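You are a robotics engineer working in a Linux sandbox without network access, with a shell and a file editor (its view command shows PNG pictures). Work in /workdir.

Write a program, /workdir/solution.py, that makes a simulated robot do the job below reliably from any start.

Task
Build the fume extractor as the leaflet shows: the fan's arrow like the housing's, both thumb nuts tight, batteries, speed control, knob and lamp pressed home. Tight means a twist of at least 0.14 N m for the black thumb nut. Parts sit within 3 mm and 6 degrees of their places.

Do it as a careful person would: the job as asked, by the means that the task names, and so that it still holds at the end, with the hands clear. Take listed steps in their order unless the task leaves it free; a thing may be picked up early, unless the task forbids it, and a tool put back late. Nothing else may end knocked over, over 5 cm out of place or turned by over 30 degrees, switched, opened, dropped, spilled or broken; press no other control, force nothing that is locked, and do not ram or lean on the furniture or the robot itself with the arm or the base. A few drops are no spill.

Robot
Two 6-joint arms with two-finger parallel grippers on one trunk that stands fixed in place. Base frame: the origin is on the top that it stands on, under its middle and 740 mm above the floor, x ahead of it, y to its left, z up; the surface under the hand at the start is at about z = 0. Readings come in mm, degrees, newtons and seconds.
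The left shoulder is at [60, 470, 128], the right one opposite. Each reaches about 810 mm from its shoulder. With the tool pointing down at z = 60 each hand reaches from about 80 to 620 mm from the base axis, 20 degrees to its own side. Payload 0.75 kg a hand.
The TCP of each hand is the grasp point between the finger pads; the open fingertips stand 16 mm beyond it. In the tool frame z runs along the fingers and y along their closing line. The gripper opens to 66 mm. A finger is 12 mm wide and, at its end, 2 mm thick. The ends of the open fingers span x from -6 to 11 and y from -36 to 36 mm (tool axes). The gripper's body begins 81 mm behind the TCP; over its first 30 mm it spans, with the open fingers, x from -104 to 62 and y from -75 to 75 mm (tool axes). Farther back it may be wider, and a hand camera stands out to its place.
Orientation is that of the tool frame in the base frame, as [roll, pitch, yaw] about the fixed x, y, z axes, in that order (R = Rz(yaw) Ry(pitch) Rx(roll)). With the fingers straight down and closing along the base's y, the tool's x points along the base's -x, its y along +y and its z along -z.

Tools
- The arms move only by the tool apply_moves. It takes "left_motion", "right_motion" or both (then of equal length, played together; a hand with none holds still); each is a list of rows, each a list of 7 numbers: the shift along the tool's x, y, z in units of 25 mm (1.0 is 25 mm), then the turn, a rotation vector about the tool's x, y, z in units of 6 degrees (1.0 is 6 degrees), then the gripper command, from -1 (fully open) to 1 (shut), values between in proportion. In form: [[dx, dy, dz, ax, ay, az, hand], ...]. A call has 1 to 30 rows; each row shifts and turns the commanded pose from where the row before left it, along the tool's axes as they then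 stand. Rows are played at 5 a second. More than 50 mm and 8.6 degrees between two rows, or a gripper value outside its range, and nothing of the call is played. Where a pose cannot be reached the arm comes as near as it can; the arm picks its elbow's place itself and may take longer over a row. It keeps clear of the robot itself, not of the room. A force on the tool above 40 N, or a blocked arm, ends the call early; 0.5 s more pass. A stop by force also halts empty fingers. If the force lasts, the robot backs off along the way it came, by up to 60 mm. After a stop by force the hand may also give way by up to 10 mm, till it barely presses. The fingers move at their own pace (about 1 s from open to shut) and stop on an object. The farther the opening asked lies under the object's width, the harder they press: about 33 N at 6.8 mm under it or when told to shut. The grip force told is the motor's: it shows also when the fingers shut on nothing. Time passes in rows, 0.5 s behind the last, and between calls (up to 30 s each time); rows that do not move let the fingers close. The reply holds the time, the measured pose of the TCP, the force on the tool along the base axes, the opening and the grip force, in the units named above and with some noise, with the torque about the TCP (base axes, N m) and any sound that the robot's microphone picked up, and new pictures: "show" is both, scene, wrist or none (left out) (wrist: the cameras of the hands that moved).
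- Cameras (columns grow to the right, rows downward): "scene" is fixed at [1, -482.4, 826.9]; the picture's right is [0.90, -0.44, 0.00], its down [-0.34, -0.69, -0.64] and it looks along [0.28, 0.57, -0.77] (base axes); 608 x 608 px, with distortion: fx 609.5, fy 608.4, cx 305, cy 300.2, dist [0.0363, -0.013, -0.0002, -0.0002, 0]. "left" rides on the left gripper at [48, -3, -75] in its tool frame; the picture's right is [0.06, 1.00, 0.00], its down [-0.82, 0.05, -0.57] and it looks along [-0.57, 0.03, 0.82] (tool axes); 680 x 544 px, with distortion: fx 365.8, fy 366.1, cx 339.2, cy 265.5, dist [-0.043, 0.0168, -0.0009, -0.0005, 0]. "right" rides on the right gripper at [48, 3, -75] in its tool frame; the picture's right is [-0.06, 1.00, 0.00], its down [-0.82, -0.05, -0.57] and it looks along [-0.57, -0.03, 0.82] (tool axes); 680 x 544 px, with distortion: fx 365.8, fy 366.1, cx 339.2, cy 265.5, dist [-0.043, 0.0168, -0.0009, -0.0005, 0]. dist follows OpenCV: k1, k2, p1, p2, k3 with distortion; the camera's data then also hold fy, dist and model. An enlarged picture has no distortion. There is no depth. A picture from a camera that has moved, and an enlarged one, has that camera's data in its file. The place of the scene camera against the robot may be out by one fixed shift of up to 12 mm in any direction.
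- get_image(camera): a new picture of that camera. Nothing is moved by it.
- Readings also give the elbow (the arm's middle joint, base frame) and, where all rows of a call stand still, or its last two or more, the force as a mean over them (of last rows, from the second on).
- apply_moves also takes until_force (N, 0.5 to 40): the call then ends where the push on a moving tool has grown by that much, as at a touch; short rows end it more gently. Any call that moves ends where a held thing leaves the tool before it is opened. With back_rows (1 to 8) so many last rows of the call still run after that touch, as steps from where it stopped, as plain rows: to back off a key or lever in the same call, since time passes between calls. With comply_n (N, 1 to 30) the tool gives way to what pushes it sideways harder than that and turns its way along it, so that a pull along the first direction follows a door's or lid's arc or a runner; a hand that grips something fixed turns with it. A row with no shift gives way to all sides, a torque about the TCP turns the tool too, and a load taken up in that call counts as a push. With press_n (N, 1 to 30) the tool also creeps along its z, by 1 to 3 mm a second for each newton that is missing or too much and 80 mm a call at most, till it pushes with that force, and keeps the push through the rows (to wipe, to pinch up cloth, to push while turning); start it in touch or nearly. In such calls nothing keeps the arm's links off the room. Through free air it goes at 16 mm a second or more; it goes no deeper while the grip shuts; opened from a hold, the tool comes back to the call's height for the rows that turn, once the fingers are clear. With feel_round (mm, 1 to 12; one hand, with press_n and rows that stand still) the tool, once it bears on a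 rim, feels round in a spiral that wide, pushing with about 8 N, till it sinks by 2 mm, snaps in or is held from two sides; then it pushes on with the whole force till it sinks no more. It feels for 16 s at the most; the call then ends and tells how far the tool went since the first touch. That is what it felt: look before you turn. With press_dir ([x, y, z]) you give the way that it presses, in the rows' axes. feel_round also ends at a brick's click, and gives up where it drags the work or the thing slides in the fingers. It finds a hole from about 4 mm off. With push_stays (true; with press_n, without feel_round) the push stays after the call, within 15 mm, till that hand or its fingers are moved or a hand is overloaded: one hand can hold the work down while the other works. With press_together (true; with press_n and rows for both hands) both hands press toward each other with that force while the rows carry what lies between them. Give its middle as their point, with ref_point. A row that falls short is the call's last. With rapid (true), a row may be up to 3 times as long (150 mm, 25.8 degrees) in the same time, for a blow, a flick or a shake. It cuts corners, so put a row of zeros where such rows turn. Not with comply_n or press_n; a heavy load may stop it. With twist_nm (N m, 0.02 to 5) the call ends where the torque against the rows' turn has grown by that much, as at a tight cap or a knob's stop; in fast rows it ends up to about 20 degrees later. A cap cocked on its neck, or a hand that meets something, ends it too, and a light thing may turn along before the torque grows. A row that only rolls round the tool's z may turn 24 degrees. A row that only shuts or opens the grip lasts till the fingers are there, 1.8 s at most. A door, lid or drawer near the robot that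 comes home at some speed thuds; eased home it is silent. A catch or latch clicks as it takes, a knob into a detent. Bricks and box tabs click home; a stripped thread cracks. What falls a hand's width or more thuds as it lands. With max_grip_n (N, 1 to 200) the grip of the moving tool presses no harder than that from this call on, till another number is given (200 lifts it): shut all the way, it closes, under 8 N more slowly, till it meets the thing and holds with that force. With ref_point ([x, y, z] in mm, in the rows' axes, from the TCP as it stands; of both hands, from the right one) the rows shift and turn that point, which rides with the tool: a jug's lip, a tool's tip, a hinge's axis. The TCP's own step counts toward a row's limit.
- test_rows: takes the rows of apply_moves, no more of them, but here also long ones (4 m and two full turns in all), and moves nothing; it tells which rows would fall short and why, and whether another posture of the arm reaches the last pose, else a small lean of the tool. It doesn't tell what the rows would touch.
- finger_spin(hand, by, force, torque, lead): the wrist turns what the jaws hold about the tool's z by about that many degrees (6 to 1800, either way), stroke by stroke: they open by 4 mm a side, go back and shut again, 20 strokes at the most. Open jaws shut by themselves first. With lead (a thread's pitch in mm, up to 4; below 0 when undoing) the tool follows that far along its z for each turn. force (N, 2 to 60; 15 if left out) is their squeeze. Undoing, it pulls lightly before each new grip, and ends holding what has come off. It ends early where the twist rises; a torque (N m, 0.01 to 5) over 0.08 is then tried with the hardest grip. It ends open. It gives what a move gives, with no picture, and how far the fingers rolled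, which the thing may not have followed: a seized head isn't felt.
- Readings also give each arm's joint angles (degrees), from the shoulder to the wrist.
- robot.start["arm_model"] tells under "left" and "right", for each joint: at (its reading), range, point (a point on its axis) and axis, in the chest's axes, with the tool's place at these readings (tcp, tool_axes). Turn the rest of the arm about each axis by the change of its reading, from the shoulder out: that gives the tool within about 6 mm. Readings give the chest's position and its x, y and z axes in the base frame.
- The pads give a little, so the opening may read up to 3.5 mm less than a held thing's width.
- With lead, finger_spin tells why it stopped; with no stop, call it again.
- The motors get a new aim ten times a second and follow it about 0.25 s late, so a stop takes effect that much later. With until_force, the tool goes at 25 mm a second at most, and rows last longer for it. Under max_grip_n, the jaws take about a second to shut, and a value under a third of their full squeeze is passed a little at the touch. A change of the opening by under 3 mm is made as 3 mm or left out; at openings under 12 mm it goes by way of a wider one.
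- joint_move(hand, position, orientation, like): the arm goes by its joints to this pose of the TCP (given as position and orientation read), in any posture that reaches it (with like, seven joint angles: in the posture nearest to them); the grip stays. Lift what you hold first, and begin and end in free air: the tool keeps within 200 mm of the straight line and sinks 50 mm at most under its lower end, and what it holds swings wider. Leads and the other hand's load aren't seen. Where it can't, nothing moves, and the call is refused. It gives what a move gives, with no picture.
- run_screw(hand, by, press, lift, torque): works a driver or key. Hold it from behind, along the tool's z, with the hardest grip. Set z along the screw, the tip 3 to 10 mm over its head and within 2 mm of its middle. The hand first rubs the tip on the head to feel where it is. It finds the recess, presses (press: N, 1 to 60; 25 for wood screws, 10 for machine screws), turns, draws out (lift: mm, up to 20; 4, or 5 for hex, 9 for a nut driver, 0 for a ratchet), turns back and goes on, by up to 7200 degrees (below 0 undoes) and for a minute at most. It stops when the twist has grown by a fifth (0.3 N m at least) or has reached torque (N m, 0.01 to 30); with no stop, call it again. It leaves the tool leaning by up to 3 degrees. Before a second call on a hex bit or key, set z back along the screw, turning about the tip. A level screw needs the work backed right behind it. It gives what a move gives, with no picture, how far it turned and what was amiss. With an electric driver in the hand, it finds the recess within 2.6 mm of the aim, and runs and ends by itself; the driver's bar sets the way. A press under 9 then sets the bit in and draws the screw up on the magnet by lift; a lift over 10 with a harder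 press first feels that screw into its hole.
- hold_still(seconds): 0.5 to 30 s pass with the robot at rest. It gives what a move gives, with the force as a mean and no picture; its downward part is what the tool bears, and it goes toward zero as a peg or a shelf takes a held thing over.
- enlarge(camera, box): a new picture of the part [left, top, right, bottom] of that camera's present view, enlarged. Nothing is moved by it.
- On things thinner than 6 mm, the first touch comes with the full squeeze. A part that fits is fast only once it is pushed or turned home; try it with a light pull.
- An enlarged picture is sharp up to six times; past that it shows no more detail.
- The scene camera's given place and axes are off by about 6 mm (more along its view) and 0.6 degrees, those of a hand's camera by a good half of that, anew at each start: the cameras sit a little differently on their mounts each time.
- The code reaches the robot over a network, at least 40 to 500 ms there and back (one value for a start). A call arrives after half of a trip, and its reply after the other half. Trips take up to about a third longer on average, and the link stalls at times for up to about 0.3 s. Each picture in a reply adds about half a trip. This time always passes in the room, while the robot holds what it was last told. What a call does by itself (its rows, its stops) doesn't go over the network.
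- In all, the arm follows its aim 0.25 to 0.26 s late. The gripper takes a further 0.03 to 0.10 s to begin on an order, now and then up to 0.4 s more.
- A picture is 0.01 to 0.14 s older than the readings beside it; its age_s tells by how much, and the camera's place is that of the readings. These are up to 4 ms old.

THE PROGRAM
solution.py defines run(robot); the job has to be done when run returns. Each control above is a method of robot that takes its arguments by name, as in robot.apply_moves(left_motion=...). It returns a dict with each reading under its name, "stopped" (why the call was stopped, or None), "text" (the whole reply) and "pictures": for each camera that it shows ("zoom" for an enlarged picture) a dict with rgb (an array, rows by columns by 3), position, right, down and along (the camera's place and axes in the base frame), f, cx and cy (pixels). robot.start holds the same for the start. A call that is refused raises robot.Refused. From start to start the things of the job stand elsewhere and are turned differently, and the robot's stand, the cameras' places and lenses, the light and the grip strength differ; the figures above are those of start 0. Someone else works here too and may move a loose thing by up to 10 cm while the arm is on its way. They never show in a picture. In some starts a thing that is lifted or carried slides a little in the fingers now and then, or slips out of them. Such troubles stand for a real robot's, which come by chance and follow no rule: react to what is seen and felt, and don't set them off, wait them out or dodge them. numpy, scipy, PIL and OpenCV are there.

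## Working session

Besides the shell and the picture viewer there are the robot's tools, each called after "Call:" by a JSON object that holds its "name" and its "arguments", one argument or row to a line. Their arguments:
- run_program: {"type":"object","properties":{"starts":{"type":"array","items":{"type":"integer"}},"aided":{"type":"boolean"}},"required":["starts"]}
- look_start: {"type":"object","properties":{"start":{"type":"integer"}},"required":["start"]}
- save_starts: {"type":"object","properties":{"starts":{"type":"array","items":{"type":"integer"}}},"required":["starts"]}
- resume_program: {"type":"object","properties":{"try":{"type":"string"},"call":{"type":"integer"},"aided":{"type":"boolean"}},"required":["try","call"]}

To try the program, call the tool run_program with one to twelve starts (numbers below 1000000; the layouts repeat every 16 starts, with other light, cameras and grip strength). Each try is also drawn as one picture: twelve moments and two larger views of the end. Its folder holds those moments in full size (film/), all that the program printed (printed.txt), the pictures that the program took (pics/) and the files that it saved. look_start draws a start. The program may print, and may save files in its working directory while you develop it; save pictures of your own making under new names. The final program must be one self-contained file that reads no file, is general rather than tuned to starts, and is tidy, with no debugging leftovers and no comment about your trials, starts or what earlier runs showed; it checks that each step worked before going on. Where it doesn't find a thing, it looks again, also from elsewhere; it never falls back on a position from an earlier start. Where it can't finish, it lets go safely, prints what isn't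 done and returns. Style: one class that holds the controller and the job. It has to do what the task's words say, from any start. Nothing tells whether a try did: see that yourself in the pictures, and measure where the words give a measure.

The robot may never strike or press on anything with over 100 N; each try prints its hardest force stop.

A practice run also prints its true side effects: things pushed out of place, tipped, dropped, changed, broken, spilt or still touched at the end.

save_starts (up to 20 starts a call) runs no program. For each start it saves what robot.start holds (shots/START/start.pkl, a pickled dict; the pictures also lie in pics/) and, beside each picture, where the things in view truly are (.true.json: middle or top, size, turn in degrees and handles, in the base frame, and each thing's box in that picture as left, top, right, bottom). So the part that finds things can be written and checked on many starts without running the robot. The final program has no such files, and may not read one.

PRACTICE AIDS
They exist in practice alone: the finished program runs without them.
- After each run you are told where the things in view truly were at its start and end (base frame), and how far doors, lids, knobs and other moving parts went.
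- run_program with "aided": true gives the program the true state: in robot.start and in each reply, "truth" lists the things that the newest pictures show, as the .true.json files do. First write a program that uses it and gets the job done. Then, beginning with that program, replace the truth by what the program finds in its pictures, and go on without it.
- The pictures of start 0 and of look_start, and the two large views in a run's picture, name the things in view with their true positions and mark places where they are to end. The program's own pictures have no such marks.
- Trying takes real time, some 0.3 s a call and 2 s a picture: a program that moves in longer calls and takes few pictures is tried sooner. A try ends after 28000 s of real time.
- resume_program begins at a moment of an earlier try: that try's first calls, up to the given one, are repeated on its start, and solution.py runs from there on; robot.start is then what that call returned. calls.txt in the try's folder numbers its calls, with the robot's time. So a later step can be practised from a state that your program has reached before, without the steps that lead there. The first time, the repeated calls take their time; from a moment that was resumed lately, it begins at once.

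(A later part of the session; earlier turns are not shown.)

```bash
cd /workdir; cat src/50_arm.py src/55_room.py src/60_motion.py
```

```text
# ---------------------------------------------------------------- the arm
# Joint vectors have six angles. At zero the arm points straight up; poses are given from the shoulder.

ELBOW, FOREARM, HAND = np.array([59.5, 0.0, 300.0]), 300.0, 199.7
LOWEST, HIGHEST = np.array([-120.0, -85, 18, -150, 18, -169]), np.array([120.0, 66, 165, 150, 122, 169])


def about(axis, angles):
    """Rotations about the x, y or z axis (0, 1 or 2) for an array of angles."""
    result = np.zeros(np.shape(angles) + (3, 3))
    a, b = (axis + 1) % 3, (axis + 2) % 3
    result[..., axis, axis] = 1
    result[..., a, a] = result[..., b, b] = np.cos(angles * RAD)
    result[..., b, a] = np.sin(angles * RAD)
    result[..., a, b] = -result[..., b, a]
    return result


def links(q):
    """The places of the elbow and the wrist, and the tool's pose."""
    upper = about(2, q[..., 0]) @ about(1, q[..., 1])
    lower = upper @ about(1, q[..., 2])
    elbow = upper @ ELBOW
    wrist = elbow + FOREARM * lower[..., 2]
    tool = np.zeros(q.shape[:-1] + (4, 4))
    tool[..., :3, :3] = lower @ about(2, q[..., 3]) @ about(1, q[..., 4]) @ about(2, q[..., 5])
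    tool[..., :3, 3], tool[..., 3, 3] = wrist + HAND * tool[..., :3, 2], 1
    return elbow, wrist, tool


def forward(q):
    return links(np.asarray(q, float))[2]


def backward(tool):
    """The joints for tool poses, with the elbow up; out of reach, the arm is stretched toward them."""
    wrist = tool[..., :3, 3] - HAND * tool[..., :3, 2]
    upper, slant = np.linalg.norm(ELBOW), np.arctan2(ELBOW[0], ELBOW[2])
    bend = np.arccos(np.clip(((wrist ** 2).sum(-1) - upper ** 2 - FOREARM ** 2) / (2 * upper * FOREARM), -1, 1))
    lean = (np.arctan2(np.hypot(wrist[..., 0], wrist[..., 1]), wrist[..., 2])
            - np.arctan2(FOREARM * np.sin(bend), upper + FOREARM * np.cos(bend)))
    heading = np.arctan2(wrist[..., 1], wrist[..., 0])
    rest = np.swapaxes(about(2, heading / RAD) @ about(1, (lean + bend) / RAD), -1, -2) @ tool[..., :3, :3]
    return np.stack([heading, lean - slant, bend + slant, np.arctan2(rest[..., 1, 2], rest[..., 0, 2]),
                     np.arccos(np.clip(rest[..., 2, 2], -1, 1)), np.arctan2(rest[..., 2, 1], -rest[..., 2, 0])],
                    -1) / RAD


def leeway(q):
    """How many degrees the tightest joint has left. The upper arm may not lean far back over the table's ends."""
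    aside = ELBOW[2] * np.minimum(np.sin(q[..., 1] * RAD), 0) * np.sin(q[..., 0] * RAD)
    return np.minimum(np.minimum(q - LOWEST, HIGHEST - q).min(-1), (90 - np.abs(aside)) / 3)


def differences(a, b, pivots):
    """The steps that nudge each of the poses b onto the poses a."""
    change = a @ np.linalg.inv(b)
    shifts = np.einsum("nij,nj->ni", change[:, :3, :3], pivots) + change[:, :3, 3] - pivots
    return np.c_[shifts, Rotation.from_matrix(change[:, :3, :3]).as_rotvec() / RAD]


def jacobian(shoulder, q, pivot):
    """The nudge of the tool about a pivot for one degree of each joint."""
    tools = shoulder @ forward(q + 0.01 * np.eye(6))
    return differences(tools, (shoulder @ forward(q))[None], np.tile(pivot, (6, 1))).T / 0.01


def rows_between(tools, grip):
    """The rows for apply_moves that lead from each tool pose to the next; long steps are divided."""
    gaps = differences(tools[1:], tools[:-1], tools[:-1, :3, 3])
    rolling = np.abs(tools[1:, :3, 2:] - tools[:-1, :3, 2:]).max((1, 2)) < 1e-9
    counts = 1 + np.linalg.norm(gaps.reshape(-1, 2, 3), axis=2) // np.where(rolling[:, None], [49.5, 23.5], [49.5, 8.5])
    tools = np.array([nudged(tool, gap * share) for tool, gap, count in zip(tools, gaps, counts.max(1))
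                      for share in np.arange(count) / count] + [tools[-1]])
    steps = np.linalg.inv(tools[:-1]) @ tools[1:]
    turns = Rotation.from_matrix(steps[:, :3, :3]).as_rotvec() / RAD
    return np.c_[steps[:, :3, 3] / 25, turns / 6, np.full(len(steps), grip)].round(7).tolist()


def paced(path, speed, turning=7.5):
    """Points along a dense joint path, one for each row, at up to speed mm a row and easing in and out."""
    tools = forward(path)
    steps = differences(tools[1:], tools[:-1], tools[:-1, :3, 3])
    need = np.maximum(np.linalg.norm(steps[:, :3], axis=1) / speed, np.linalg.norm(steps[:, 3:], axis=1) / turning)
    need = np.r_[0, np.cumsum(np.maximum(need, np.abs(np.diff(path, axis=0)).max(1) / 9) + 1e-9)]
    count = int(np.ceil(need[-1] + 1.4)) if need[-1] > 1 else 1
    rates = np.minimum(1, np.minimum(np.arange(count) + 1, 0.8 * (count - np.arange(count)) - 0.3) / 1.6)
    marks = np.cumsum(rates) / rates.sum() * need[-1]
    return np.stack([np.interp(marks, need, path[:, joint]) for joint in range(6)], 1)


# A calibration holds nudges of the shoulder and of the camera's mount, and for each joint the error of its
# reading: a fixed part, a part that follows the load, and the play in the way that it last turned.
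CALIBRATION_SPREAD = np.array([[20, 20, 0.6, 0.1, 0.1, 1], [2.5, 2.5, 2.5, 0.35, 0.35, 0.35], [1, 1, 1, 3, 1.5, 3],
                               [0.01, 0.4, 0.4, 0.4, 0.4, 0.01], [0.05, 0.05, 0.05, 0.2, 0.2, 0.1]])
SLACK_SPREAD = np.array([0.04, 0.05, 0.06, 0.12, 0.1, 0.1])


def loads(q):
    """For each joint, a figure for the weight that it bears, about zero in the middle of the work area."""
    elbow, wrist, tool = links(q)
    forearm = (wrist - elbow) / FOREARM
    hang = np.cross(Z, tool[..., :3, 2])
    out = np.hypot(forearm[..., 0], forearm[..., 1])
    return np.stack([0 * out, np.hypot(wrist[..., 0], wrist[..., 1]) / 300 - 1.3, out - 0.9,
                     (hang * forearm).sum(-1), (hang * unit(np.cross(forearm, tool[..., :3, 2]))).sum(-1), 0 * out], -1)


def reading_error(calibration, q, way):
    return calibration[2] + calibration[3] * loads(q) + calibration[4] * way


def camera_poses(arm, calibration, q, way):
    return (nudged(arm.rough_shoulder, calibration[0]) @ forward(q + reading_error(calibration, q, way))
            @ nudged(arm.rough_mount, calibration[1]))


def calibrate(arm):
    """Fits an arm's calibration to all its sightings of the site; what the last one leaves over is slack."""
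    q, way, cameras, pivots, whiteners = (np.array([getattr(s, key) for s in arm.sightings])
                                          for key in ("q", "way", "camera", "pivot", "whitener"))

    def misses(calibration):
        steps = differences(cameras, camera_poses(arm, calibration, q, way), pivots)
        return np.einsum("nij,nj->ni", whiteners, steps)

    values = arm.calibration / CALIBRATION_SPREAD
    for _ in range(3):
        now = misses(values * CALIBRATION_SPREAD)
        trust = 1 / np.sqrt(1 + (now ** 2).sum(1, keepdims=True) / 40)
        slopes = np.stack([((now - misses((values + step) * CALIBRATION_SPREAD)) * trust).ravel() / 1e-3
                           for step in 1e-3 * np.eye(values.size).reshape(-1, *values.shape)], 1)
        values = values + np.linalg.solve(slopes.T @ slopes + np.eye(values.size),
                                          slopes.T @ (now * trust).ravel() - values.ravel()).reshape(values.shape)
    arm.calibration = values * CALIBRATION_SPREAD
    arm.shoulder = nudged(arm.rough_shoulder, arm.calibration[0])
    arm.mount = nudged(arm.rough_mount, arm.calibration[1])
    last = arm.sightings[-1]
    arm.slack = SLACK_SPREAD ** 2 * ((last.whitener @ last.jacobian).T @ misses(arm.calibration)[-1])


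# ---------------------------------------------------------------- room to move

MAP_ORIGIN, MAP_SIZE = np.array([-560.0, -720.0]), np.array([960, 1440])
MARGINS, HEADROOM = (1, 2, 6, 12), np.array([0.5, 2.0, 4.0, 10.0])


def height_maps(pieces):
    """The heights of the pieces on a grid of 1 mm, widened by each of the margins. Walls are kept farther off
    at work than on the way, so that there is always a way out."""
    heights = np.zeros(MAP_SIZE[::-1], np.float32)
    for piece in sorted(pieces, key=lambda p: p.corners[:, 2].max()):
        outline = np.round(hull(piece.corners[:, :2] - MAP_ORIGIN) * 16).astype(np.int32)
        cv2.fillConvexPoly(heights, outline, float(piece.corners[:, 2].max()), shift=4)
    walls = heights * (heights > 400)

    def widened(layer, by):
        return cv2.dilate(layer, cv2.getStructuringElement(cv2.MORPH_ELLIPSE, (2 * by + 1,) * 2))
    return np.stack([np.maximum(widened(heights - walls, m), widened(walls, 10 * (m < 12))) for m in MARGINS])


def heights_at(maps, classes, points):
    cells = np.clip(np.round(points[..., :2] - MAP_ORIGIN), 0, MAP_SIZE - 1).astype(np.int32)
    return maps[classes, cells[..., 1], cells[..., 0]]


def clearance(maps, tools, points, classes):
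    """For each tool pose, how far the lowest of the points that ride with it stays above its margin."""
    result = np.zeros(len(tools))
    for start in range(0, len(tools), 2000):
        some = tools[start:start + 2000].astype(np.float32)
        placed = np.swapaxes(some[:, :3, :3] @ points.T.astype(np.float32) + some[:, :3, 3:], 1, 2)
        result[start:start + 2000] = (placed[..., 2] - heights_at(maps, classes, placed) - HEADROOM[classes]).min(1)
    return result


def raised(q, by, count=8):
    """A path that lifts the tool: straight up where the arm reaches, else from the shoulder."""
    path = backward(np.array([shifted(forward(q), Z * height) for height in np.linspace(0, by, count)]))
    if leeway(path).min() >= min(0, leeway(q) - 1e-6):
        return path
    return np.linspace(q, q - np.eye(6)[1] * by / np.linalg.norm(forward(q)[:2, 3]) / RAD, count)


def spiral(attempt):
    """The small sideways offset for an attempt at a seat; the first two have none."""
    return turn(Z * 137.5 * attempt) @ X * 0.5 * np.sqrt(max(attempt - 1, 0))


# ---------------------------------------------------------------- the controller and the job

OPEN, MOVE_COST = 66.0, 40.0
# A joint stops short of its aim by a sag and, in the way that it turns, by its friction; both grow with its load.
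LAG = np.array([[0, -0.9, -0.45, 0, -0.04, 0], [0.31, 0.55, 0.38, 0.13, 0.1, 0.3]]).T
LAG_PER_LOAD = np.array([[0, -0.93, -0.6, -0.48, -0.28, 0], [0, 0.43, 0, 0, 0, 0]]).T
LAG_SCATTER = np.array([0.09, 0.11, 0.18, 0.1, 0.18, 0.17])
STIFFNESS = np.array([50.0, 200, 200, 55, 100, 15])
STROKE, TURNING_GRIP, TWIST = 160.0, 22.0, 0.22
PARK = np.array([0.0, -38, 118, 0, 100, 0])
WORK_AREA = np.array([(x, y, 15.0) for x in range(-300, 191, 25) for y in range(-410, 411, 25)])
UNSEEN = box(-330, 200, -420, 420, 0, 105, "black")


class Trouble(Exception):
    """A step did not go as planned."""


class Lost(Trouble):
    """A part is not where it was taken to be."""

    def __init__(self, text, part):
        super().__init__(text)
        self.part = part


class Builder:
    """Builds the fume extractor. All poses are in the site frame, as the hands' cameras measure it."""

    def __init__(self, robot):
        self.robot = robot
        self.random = np.random.default_rng(0)
        self.arms = [self.make_arm(side, robot.start) for side in ("left", "right")]
        self.parts, self.views, self.furniture, self.heard = [], [], [], []
        self.cached_maps = (None, None)
        self.take(robot.start)

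    # ------------------------------------------------------------ readings

    @staticmethod
    def measured(side, reply):
        return pose(reply[side + "_position"],
                    Rotation.from_euler("xyz", reply[side + "_orientation"], degrees=True).as_matrix())

    def make_arm(self, side, start):
        base = pose(np.add(start["chest position"], start["arm_model"][side]["point"][1]))
        mount = inverse(self.measured(side, start)) @ make_view(start["pictures"][side]).at
        return Record(side=side, base=base, rough_shoulder=base, shoulder=base, rough_mount=mount, mount=mount,
                      calibration=np.zeros_like(CALIBRATION_SPREAD), sightings=[], slack=np.zeros(6), way=np.zeros(6),
                      aim=None, opening=OPEN, held=None, lag=LAG.copy(),
                      doubt=np.tile(np.diag([0.12, 0.08]) ** 2, (6, 1, 1)))

    def take(self, reply):
        for arm in self.arms:
            arm.read = backward(inverse(arm.base) @ self.measured(arm.side, reply))
            arm.width, arm.force = reply[arm.side + "_gripper_width"], np.array(reply[arm.side + "_force"])
        self.heard += [line for line in reply["text"].splitlines() if line.startswith("heard")]
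        return reply

    @staticmethod
    def joints(arm):
        return arm.read + reading_error(arm.calibration, arm.read, arm.way) + arm.slack

    def tool(self, arm):
        return arm.shoulder @ forward(self.joints(arm))

    @staticmethod
    def joints_for(arm, tools):
        return backward(inverse(arm.shoulder) @ tools)

    # ------------------------------------------------------------ moving

    def regain_aim(self, arm):
        """Rows count from the commanded pose; where that is not known, this sets it to where the arm is."""
        if arm.aim is None:
            arm.aim = arm.read + self.lag(arm, arm.read, 0)
            tool = arm.base @ forward(arm.aim)
            angles = Rotation.from_matrix(tool[:3, :3]).as_euler("xyz", degrees=True)
            self.take(self.robot.joint_move(hand=arm.side, position=tool[:3, 3].tolist(), orientation=angles.tolist(),
                                            like=self.reply_angles(arm)))

    @staticmethod
    def reply_angles(arm):
        signs = [-1, 1, 1, -1, 1, -1] if arm.side == "left" else 1
        return np.insert(arm.read * signs, 2, 0).tolist()

    def send(self, arm, aims, **options):
        """Plays one row for each set of joint aims."""
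        self.regain_aim(arm)
        rows = rows_between(forward(np.vstack([arm.aim, aims])), 1 - 2 * arm.opening / OPEN)
        for start in range(0, len(rows), 30):
            reply = self.take(self.robot.apply_moves(**{arm.side + "_motion": rows[start:start + 30]}, **options))
            if reply["stopped"]:
                break
        arm.aim = None if reply["stopped"] or "press_n" in options else aims[-1]
        if arm.held and (arm.width < max(arm.held.width - 5, 1.5) or "left the tool" in (reply["stopped"] or "")):
            part = self.give_up_load(arm)
            raise Lost(f"the {part.kind.name} slipped out of the fingers", part)
        return reply

    def give_up_load(self, arm):
        part = arm.held.part
        part.pose, arm.held = self.tool(arm) @ arm.held.in_hand, None
        return part

    @staticmethod
    def lag(arm, q, push):
        sag, friction = (arm.lag + LAG_PER_LOAD * loads(q)[:, None]).T
        return sag + push * np.maximum(friction, 0.06)

    def follow(self, arm, path, still=1, learn=True, press=None, **options):
        """Leads the joints along a path, with each motor's aim set ahead by its lag. Press is a wrench for the
        tool to exert at each point of the path."""
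        self.regain_aim(arm)
        start = anchor = self.joints(arm)
        push, aims = np.zeros(6), []
        for i, q in enumerate(path):
            moving = np.abs(q - anchor) > 0.015
            push, anchor = np.where(moving, np.sign(q - anchor), push), np.where(moving, q, anchor)
            arm.way = np.where(push != 0, push, arm.way)
            aims.append(q - reading_error(arm.calibration, q, arm.way) - arm.slack + self.lag(arm, q, push))
            if press is not None:
                slopes = jacobian(arm.shoulder, q, carry(arm.shoulder @ forward(q), PAD))
                aims[-1] += (press[i] * np.repeat([1e-3 / RAD, 1], 3)) @ slopes / STIFFNESS / RAD
        reply = self.send(arm, np.array(aims + aims[-1:] * still), **options)
        if learn and press is None and not reply["stopped"]:
            self.learn_lag(arm, push, np.abs(path[-1] - start))
        return reply

    def learn_lag(self, arm, push, travel):
        """A Kalman filter tracks each joint's sag and friction."""
        drift = min(0.1, 0.012 + 0.002 * travel[:5].sum())
        surprise = np.clip(arm.aim - arm.read - self.lag(arm, arm.read, push), -0.5, 0.5)
        for joint in range(6):
            doubt = arm.doubt[joint] + np.diag([drift, 0.4 * drift]) ** 2
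            if push[joint]:
                effect = np.array([1.0, push[joint]])
                gain = doubt @ effect / (effect @ doubt @ effect + LAG_SCATTER[joint] ** 2)
                arm.lag[joint] += gain * surprise[joint]
                doubt = doubt - np.outer(gain, effect @ doubt)
            arm.doubt[joint] = doubt
        arm.lag = np.clip(arm.lag, LAG - [0.8, 0.25], LAG + [0.8, 0.4])

    def glide(self, arm, goal, speed=20.0, start=None, **options):
        """Moves the tool along a straight line."""
        start = self.tool(arm) if start is None else start
        step = difference(goal, start)
        path = self.joints_for(arm, np.array([nudged(start, step * share) for share in np.linspace(0, 1, 25)]))
        if leeway(path).min() < -5:
            raise Trouble("a straight move is out of reach")
        return self.follow(arm, paced(path, speed), **options)

    def settle(self, arm, goal, point=None, within=0.5, tries=5):
        """Corrects the tool's pose till a point that rides with it is within so many mm of its place."""
        point = goal[:3, 3] if point is None else point
        for attempt in range(tries + 1):
            miss = difference(self.tool(arm), goal, point)
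            size = np.linalg.norm(miss * [1, 1, 0.5, 0.8, 0.8, 0.5])
            if size < within or attempt == tries:
                return size
            self.glide(arm, goal, 10.0, still=0)

    def roll(self, arm, angle, pace=23.0, **options):
        """Turns the last joint alone to an angle."""
        self.regain_aim(arm)
        count = 1 + int(abs(angle - arm.aim[5]) / pace)
        return self.send(arm, np.linspace(arm.aim, np.r_[arm.aim[:5], angle], count + 1)[1:], **options)

    def set_opening(self, arm, opening, **options):
        self.regain_aim(arm)
        arm.opening = float(np.clip(opening, 0, OPEN))
        return self.send(arm, arm.aim[None], **options)

    def maps(self, without=None, seats=()):
        """Height maps of all that stands on the table but for one part, and of what is to be in some seats."""
        things = [(part.kind, part.pose) for part in self.parts if part is not without and part.pose is not None]
        things += [(kind, pose(place)) for kind, place in seats]
        key = [len(self.furniture)] + [where.tobytes() for _, where in things]
        if key != self.cached_maps[0]:
            pieces = [moved(piece, where) for kind, where in things for piece in kind.form.pieces]
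            self.cached_maps = (key, height_maps([*SITE.pieces, *self.furniture, *pieces]))
        return self.cached_maps[1]

    def headroom(self, arm, path):
        """For each set of joints, how far the gripper and its load stay above the widest margin."""
        points = gripper_points(round(max(arm.width, arm.opening)))[0]
        if arm.held:
            points = np.vstack([points, carry(arm.held.in_hand, arm.held.part.kind.form.points[::5])])
        return clearance(self.maps(), arm.shoulder @ forward(path), points, np.full(len(points), 3))

    def route(self, arm, start, goal):
        """A free way between two sets of joints: up as far as needed and across, by a detour if need be; and down."""
        def free(*stops):
            path = np.vstack([np.linspace(a, b, 12 + int(np.abs(a - b).max() / 2)) for a, b in zip(stops, stops[1:])])
            return path if self.headroom(arm, path).min() >= 0 else None

        ups, downs = ([path for path in (raised(q, by) for by in (0, 15, 30, 50, 75, 105, 140, 190, 250))
                       if leeway(path[-1]) > -6 and self.headroom(arm, path[-1:])[0] >= 0] for q in (start, goal))
        pairs = sorted(itertools.product(range(len(ups)), range(len(downs))), key=lambda p: sum(p) + max(p) / 9)
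        middle = (start + goal) / 2
        detours = self.random.uniform([middle[0] - 35, -15, 45, -35, 65, -100],
                                      [middle[0] + 35, 30, 105, 35, 110, 100], (60, 6))
        detours = sorted(detours[(self.headroom(arm, detours) > 10) & (leeway(detours) > 0)],
                         key=lambda q: np.linalg.norm(q - middle))
        for via in [[]] + [[q] for q in detours]:
            for i, j in pairs[::-len(pairs) // 5] if via and pairs else pairs:
                across = free(ups[i][-1], *via, downs[j][-1])
                if across is not None:
                    return np.vstack([ups[i], across]), downs[j][::-1]
        raise Trouble("there is no free way for the arm")

    def travel(self, arm, goal, speed=44.0):
        self.regain_aim(arm)
        start = self.joints(arm)
        if np.abs(goal - start).max() > 25:
            arm.slack = np.zeros(6)
        for path, pace in zip(self.route(arm, start, goal), (speed, 18.0)):
            if np.abs(path[-1] - path[0]).max() > 0.01 and self.follow(arm, paced(path, pace))["stopped"]:
                raise Trouble("the arm was stopped on its way")

    def parked(self, arm):
        return np.abs(self.joints(arm) - PARK)[:3].max() < 8

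    def use(self, arm):
        """Makes room for an arm by parking the other one."""
        for other in self.arms:
            if other is not arm and not self.parked(other):
                self.travel(other, PARK)
        return arm
```

```bash
cd /workdir; cat src/70_looking.py src/75_inventory.py src/80_planning.py
```

```text
    # ------------------------------------------------------------ looking

    def bodies(self, without=None):
        return FIXED + [(part.kind.form, part.pose) for part in self.parts
                        if part is not without and part.pose is not None]

    def look(self, arm):
        """Takes a picture with a hand's camera, finds the camera's pose from the site and learns from that."""
        self.regain_aim(arm)
        view = make_view(self.send(arm, arm.aim[None], show="wrist")["pictures"][arm.side])
        tool = self.tool(arm)
        view.at, pivot = tool @ arm.mount, tool[:3, 3]
        fingers = finger_shape(arm.held.width if arm.held else arm.width)
        view.blockers = [(fingers, tool)] + ([(arm.held.part.kind.form, tool @ arm.held.in_hand)] if arm.held else [])
        others = self.bodies()[1:]
        if len(arm.sightings) < 4:
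            wide = len(arm.sightings) < 2
            starts = sweep(view, SITE, np.eye(4), others, 70 if wide else 25, (-5, -2.5, 0, 2.5, 5) if wide else (0,),
                           (0.96, 1, 1.04) if wide else (1,))
            result = max((fit([view], SITE, start, [10, 10, 10, 2, 2, 2], others, pivot=pivot, reaches=(8, 5, 3))
                          for start in [np.eye(4), *starts]), key=lambda r: r.score)
        else:
            result = fit([view], SITE, np.eye(4), [1.5, 1.5, 1.5, 0.3, 0.3, 0.3], others, pivot=pivot, reaches=(6, 3))
        view.score = result.score
        if result.score > 0.35 and result.count > 40:
            view.at = inverse(result.pose) @ view.at
            slopes = jacobian(arm.shoulder, self.joints(arm), pivot)
            spread = (np.linalg.inv(result.information * min(1, 100 / result.count) + 1e-3 * np.eye(6))
                      + slopes @ np.diag(SLACK_SPREAD ** 2) @ slopes.T)
            arm.sightings.append(Record(q=arm.read, way=arm.way, camera=view.at, pivot=pivot, jacobian=slopes,
                                        whitener=np.linalg.inv(np.linalg.cholesky(spread))))
            calibrate(arm)
        view.tool = view.at @ inverse(arm.mount)
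        view.blockers = [(fingers, view.tool)]
        return view

    def outlooks(self, arm, target=None, distance=(230, 340), slant=(0, 28), count=1500):
        """Random joint sets from which a hand's camera looks down at a target, or anywhere at the work area."""
        draw = self.random.uniform
        targets = np.c_[draw(-280, 160, count), draw(-400, 400, count), np.zeros(count)] if target is None else target
        looking = about(2, draw(0, 360, count)) @ about(1, 180 - np.sqrt(draw(*np.square(slant), count)))
        tools = np.tile(np.eye(4), (count, 1, 1))
        tools[:, :3, :3] = looking @ about(2, draw(0, 360, count)) @ about(1, np.full(count, 14.0))
        tools[:, :3, 3] = (targets - looking[..., 2] * draw(*distance, count)[:, None]
                           - tools[:, :3, :3] @ arm.mount[:3, 3])
        q = self.joints_for(arm, tools)
        q = q[(leeway(q) > 4) & (np.abs(q[:, 3]) < 70)]
        q = q[self.headroom(arm, q) > (12 if len(arm.sightings) > 2 else 35)]
        return q[clearance(self.maps(), arm.shoulder @ forward(q), *gripper_points(OPEN)) > 0]

    def effort(self, arm, q):
        """About how many seconds it takes to get to each set of joints."""
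        return (np.abs(q - self.joints(arm)) / [25, 25, 30, 38, 38, 38]).max(-1)

    def look_at(self, target, unlike=(), part=None, arms=None, **limits):
        """Looks at a place from nearby, with nothing in between, and from another side than earlier views did."""
        choices = []
        for arm in arms or self.arms:
            options = self.outlooks(arm, target, **limits)
            cameras = arm.shoulder @ forward(options) @ arm.mount
            rays = cameras[:, :3, 3] - target
            novelty = np.min([np.linalg.norm(unit(rays) - unit(view.at[:3, 3] - target), axis=1)
                              + 0.2 * np.linalg.norm(cameras[:, :3, 0] - view.at[:3, 0], axis=1) for view in unlike]
                             + [np.full(len(options), 0.9)], 0)
            hidden = sum(cast(self.bodies(part), target + 0.5 * corner, rays)[0] < 1
                         for corner in circle(part.kind.radius, 4, count=5)) if part else 0
            costs = self.effort(arm, options) - 10 * novelty + 4 * hidden + 5 * self.parked(arm)
            choices += [(costs.min(), arm, options[costs.argmin()])] if len(options) else []
        if not choices:
            raise Trouble("a place can't be looked at")
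        _, arm, q = min(choices, key=lambda choice: choice[0])
        arm.opening = OPEN
        self.travel(self.use(arm), q)
        return self.look(arm)

    def in_sight(self, view, places):
        rays = places - view.at[:3, 3]
        seen = (np.linalg.norm(rays, axis=1) < 430) & (unit(rays)[:, 2] < -0.7)
        seen[seen] = unhidden(view, places[seen], self.bodies(), 25)
        return seen

    def scan(self, arm, places, need, count):
        """Looks from where most of the places that need a look are in sight; returns the views."""
        views, lens, fingers = [], self.views[-1], finger_shape(OPEN + 6)
        for _ in range(count):
            arm.opening = OPEN
            options = self.outlooks(arm, count=700)[:90]
            tools = arm.shoulder @ forward(options)
            gains = np.array([need @ self.in_sight(Record(**{**vars(lens), "at": tool @ arm.mount,
                                                             "blockers": [(fingers, tool)]}), places) for tool in tools])
            if gains.max() < 14:
                break
            self.travel(self.use(arm), options[(gains / (6 + self.effort(arm, options))).argmax()])
            views.append(self.look(arm))
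            need[self.in_sight(views[-1], places)] *= 0.25
        return views

    def survey(self):
        """Finds the site, calibrates both arms on it and takes pictures of the whole work area."""
        site = rough_site(make_view(self.robot.start["pictures"]["scene"]))
        for arm in self.arms:
            arm.shoulder = arm.rough_shoulder = inverse(site) @ arm.base
        stands = [(inverse(site)[:3, 3], 60, 700)] + [(arm.shoulder[:3, 3], 110, 190) for arm in self.arms]
        self.furniture = [lathe([(radius, 0), (radius, top)], "black", *place[:2]) for place, radius, top in stands]
        self.furniture += [box(205 + 15 * i, 400, -330, 330, 0, 30 * (i + 1), "white") for i in range(10)]
        self.furniture += [box(-100, 200, -640, BOARD.y0 - 30, 0, 90, "blue")]
        self.furniture += [box(-560, 400, y + 118 * np.sign(y), 720 * np.sign(y), 0, 900, "white")
                           for y in (arm.shoulder[1, 3] for arm in self.arms)]
        self.furniture.append(UNSEEN)
        need = np.ones(len(WORK_AREA))
        for arm in self.arms[::-1]:
            views = []
            while len(arm.sightings) < 3:
                if len(views) > 7:
                    raise Trouble("the housing was not found")
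                views.append(self.look_at(np.array([-30.0, 0, 30]), views, arms=[arm], distance=(280, 380), slant=(0, 40)))
                need[self.in_sight(views[-1], WORK_AREA)] *= 0.4
            self.views += views
            self.views += self.scan(arm, WORK_AREA, need, 7)
        self.furniture.pop()


    # ------------------------------------------------------------ keeping track of the parts

    def inventory(self):
        """Finds the parts: first those that stand in the holders, then the loose ones."""
        self.parts = [Record(kind=kind, pose=None, fitted=False, views=[], history=[]) for kind, _ in STEPS]
        for kind, (x, y, _) in zip((FAN, CARBON, PLEATED, FLEECE, GRILLE, GRILLE), HOLDERS):
            next(part for part in self.parts if part.kind is kind and part.pose is None).pose = pose((x, y, HOLDER_FLOOR))
        for part in [part for part in self.parts if part.pose is not None]:
            self.find_at(self.views, part, part.pose)
        order = [LID, PLEATED, CARBON, BATTERY, LAMP, KNOB, FAN, FLEECE, CONTROL, GRILLE, NUT]
        for part in sorted(self.parts, key=lambda part: order.index(part.kind)):
            if part.pose is None:
                self.find_in(self.views, part)

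    def find_in(self, views, part):
        """Searches views for a part; a doubtful find has to be borne out by a closer look."""
        others = self.bodies(part)
        for result in search(views, part.kind, others)[:3]:
            part.pose = result.pose
            part.views = views_of(views, part.kind, carry(part.pose, part.kind.middle), others, 3)
            if result.quality > 0.5 or result.quality > 0.15 and self.examine(part):
                return True
        part.pose, part.views = None, []
        return False

    def examine(self, part, count=2):
        """Measures a loose part's pose anew from nearby; tells whether it is there."""
        place, others, views = carry(part.pose, part.kind.middle), self.bodies(part), []
        for _ in range(count):
            views.append(self.look_at(place, views, part, distance=np.add((130, 200), part.kind.radius), slant=(0, 35)))
        starts = [part.pose]
        for view in views:
            view.novel = ~explained(view, others)
            starts += guesses(view, part.kind, place, 2)
        result = max((locate(views, part.kind, start, others, (12, 6, 3)) for start in starts), key=lambda r: r.quality)
        if result.quality > 0.38:
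            part.pose, part.views = result.pose, views
        return result.quality > 0.38

    def recover(self, part, seat):
        """Looks for a part around the place where it was last known, then farther and farther from there."""
        place = np.zeros(3) if part.pose is None else carry(part.pose, part.kind.middle)
        hints, part.pose, views = [seat, shifted(seat, 5 * Z), *part.history[-1:]], None, []
        self.furniture.append(UNSEEN)
        try:
            for radius in (110, 110, 250, 900, 900):
                need = 1.0 * (np.linalg.norm((WORK_AREA - place)[:, :2], axis=1) < radius)
                for arm in sorted(self.arms, key=lambda arm: np.linalg.norm(arm.shoulder[:3, 3] - place)):
                    fresh = self.scan(arm, WORK_AREA, need, 3 if radius < 200 else 6)
                    views += fresh
                    if fresh and (any(self.find_at(views, part, hint) for hint in hints) or self.find_in(views, part)):
                        return
        finally:
            self.furniture.pop()
        raise Trouble(f"the {part.kind.name} can't be found")

    def find_at(self, views, part, where):
        """Tells whether views show a part at a pose that it is likely to have."""
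        others = self.bodies(part)
        views = views_of(views, part.kind, carry(where, part.kind.middle) + 0.3 * part.kind.size * Z, others, 3)
        result = judged(views, part.kind, where, others, [1, 1, 1, 1, 1, 1], (4, 3)) if views else None
        part.pose, part.views = (result.pose, views) if result and result.quality > 0.25 else (None, [])
        return part.pose is not None

    def read_arrow(self, part):
        """Makes sure which way round the fan lies, from its arrow and the label on its hub."""
        place, others = carry(part.pose, part.kind.middle), self.bodies(part)
        for _ in range(5):
            part.pose, lead = arrow_turn(part.views, part.kind, part.pose, others)
            if lead > 40:
                return
            part.views.append(self.look_at(place, part.views, part, distance=(170, 260), slant=(25, 60)))

    # ------------------------------------------------------------ planning

    def awkwardness(self, arm, tools, openings, maps, rise=30.0):
        """A cost for each tool pose: infinite if the arm can't get there or the gripper has no room."""
        low, high = self.joints_for(arm, tools), self.joints_for(arm, shifted(tools, Z * rise))
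        spare = np.where(np.abs(high - low).max(1) < 70, np.minimum(leeway(low), leeway(high)), -1)
        room = np.full(len(tools), -1.0)
        for opening in set(openings):
            some = (openings == opening) & (spare > 1)
            room[some] = sum(share * clearance(maps, tools[some], *gripper_points(opening + more)).clip(-99, 6)
                             for more, share in ((0, 0.75), (9, 0.02)))
        cost = (3 * (np.arccos(-tools[:, 2, 2].clip(-1, 1)) / (30 * RAD)) ** 2 + 40 / np.maximum(spare, 1)
                + 12 / (1 + np.maximum(room, 0)) + (low[:, 3] / 45) ** 2 + (low[:, 5] / 110) ** 2)
        return np.where(room > 0, cost, np.inf)

    def easiest(self, paths, opening, maps):
        """Of some paths of the tool, the easiest one with the arm for it; None if there is none."""
        tools = paths.reshape(-1, 4, 4)
        costs = np.array([
            self.awkwardness(arm, tools, np.full(len(tools), opening), maps).reshape(paths.shape[:2]).max(1)
            + np.where(np.ptp(self.joints_for(arm, paths)[..., 5], axis=1) < 180, 0, np.inf) for arm in self.arms])
        side, path = np.unravel_index(costs.argmin(), costs.shape)
        return Record(arm=self.arms[side], tools=paths[path], cost=costs.min()) if np.isfinite(costs.min()) else None

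    def grasps_at(self, arm, kind, where, maps, seating=False, wanted=True):
        """For each grasp of a part at a pose: its cost (infinite if it can't be done) and the tool's pose."""
        costs, best = np.full(len(kind.tools), np.inf), np.zeros((len(kind.tools), 4, 4))
        lies = where @ kind.twins
        up = np.einsum("tj,gjk->tgk", lies[:, 2, :3], kind.tools[:, :3, :3])
        steepest = 3 if seating and kind is NUT else 66
        twin, grasp = np.nonzero((np.abs(up[..., 1]) < 0.42) & (up[..., 2] < -np.cos(steepest * RAD)) & wanted)
        tools = lies[twin] @ kind.tools[grasp]
        cost = kind.costs[grasp] + 60 * np.abs(tools[:, 2, 1]) + self.awkwardness(
            arm, tools, kind.widths[grasp] + (4 if seating else 7), maps, kind.entry + 3 if seating else 30)
        for i in np.argsort(-cost):
            costs[grasp[i]], best[grasp[i]] = cost[i], tools[i]
        return costs, best

    @staticmethod
    def free_spots(kind, maps, count=14):
        """Places on flat ground with room for a part, spread over the work area."""
        grid = np.stack(np.meshgrid(np.arange(-300.0, 150, 5), np.arange(-400.0, 400, 5)), -1)
        flat = (np.abs(heights_at(maps, 1, grid) - ground_level(grid)) < 1) & (
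            np.abs(inside_board(grid[..., 0], grid[..., 1])) > 5)
        room = ndimage.distance_transform_edt(flat) * 5 - kind.radius
        worth = np.where(room > 4, np.minimum(room, 35) - np.abs(grid[..., 1]) / 20, -np.inf)
        spots = []
        while len(spots) < count and worth.max() > -np.inf:
            spots.append(grid.reshape(-1, 2)[worth.argmax()])
            worth[np.linalg.norm(grid - spots[-1], axis=-1) < 70] = -np.inf
        return spots

    def plan(self, part, step, whim=0.0, aside=False):
        """The first move of the easiest way to get a part to the seat of a step, directly or by setting it down
        between. A move aside always sets it down. Whim varies the choice after a failure."""
        kind, seat = part.kind, pose(STEPS[step][1])
        now, later = self.maps(part), self.maps(part, STEPS[:step] if aside else ())
        poses = [part.pose, seat]
        tables = [[self.grasps_at(arm, kind, part.pose, now) for arm in self.arms],
                  [self.grasps_at(arm, kind, seat, later, True) for arm in self.arms]]
        bias = whim * self.random.random((len(self.arms), len(kind.tools)))
        costs = np.array([[cost for cost, _ in row] for row in tables]) + bias
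        if np.isfinite(costs[0].min()) and (aside or (costs[0] + costs[1]).min() > MOVE_COST + 25):
            rests = [spin @ rest for rest in kind.rests[:kind.stands]
                     for spin in spins(360 if kind.round and abs(rest[2, 2]) > 0.99 else 30)]
            poses += [set_down(kind, rest, spot) for spot in self.free_spots(kind, later) for rest in rests]
            wanted = (kind.costs == 0) | (costs[0].min(0) < costs[0].min() + 6) | np.isfinite(costs[1]).any(0)
            tables += [[self.grasps_at(arm, kind, where, later, wanted=wanted) for arm in self.arms]
                       for where in poses[2:]]
            costs = np.array([[cost for cost, _ in row] for row in tables]) + bias
        rest_of_way = np.where(np.arange(len(poses)) == 1, 0, np.inf)
        for _ in range(4):
            onward = (costs + rest_of_way[:, None, None])[1:]
            totals = costs + onward.min(0) + MOVE_COST
            rest_of_way[2:] = totals[2:].min((1, 2))
        onward[0] += np.inf if aside else 0
        totals = costs[0] + onward.min(0)
        if not np.isfinite(totals.min()):
            return None
        side, grasp = np.unravel_index(totals.argmin(), totals.shape)
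        target = 1 + onward[:, side, grasp].argmin()
        pick, place = (tables[i][side][1][grasp] for i in (0, target))
        return Record(cost=totals.min(), arm=self.arms[side], part=part, width=kind.widths[grasp], pick=pick,
                      seating=target == 1, goal=place @ inverse(pick) @ part.pose)

    def within_grasp(self, kind, where, maps):
        return min(self.grasps_at(arm, kind, where, maps)[0].min() for arm in self.arms) < 30
```

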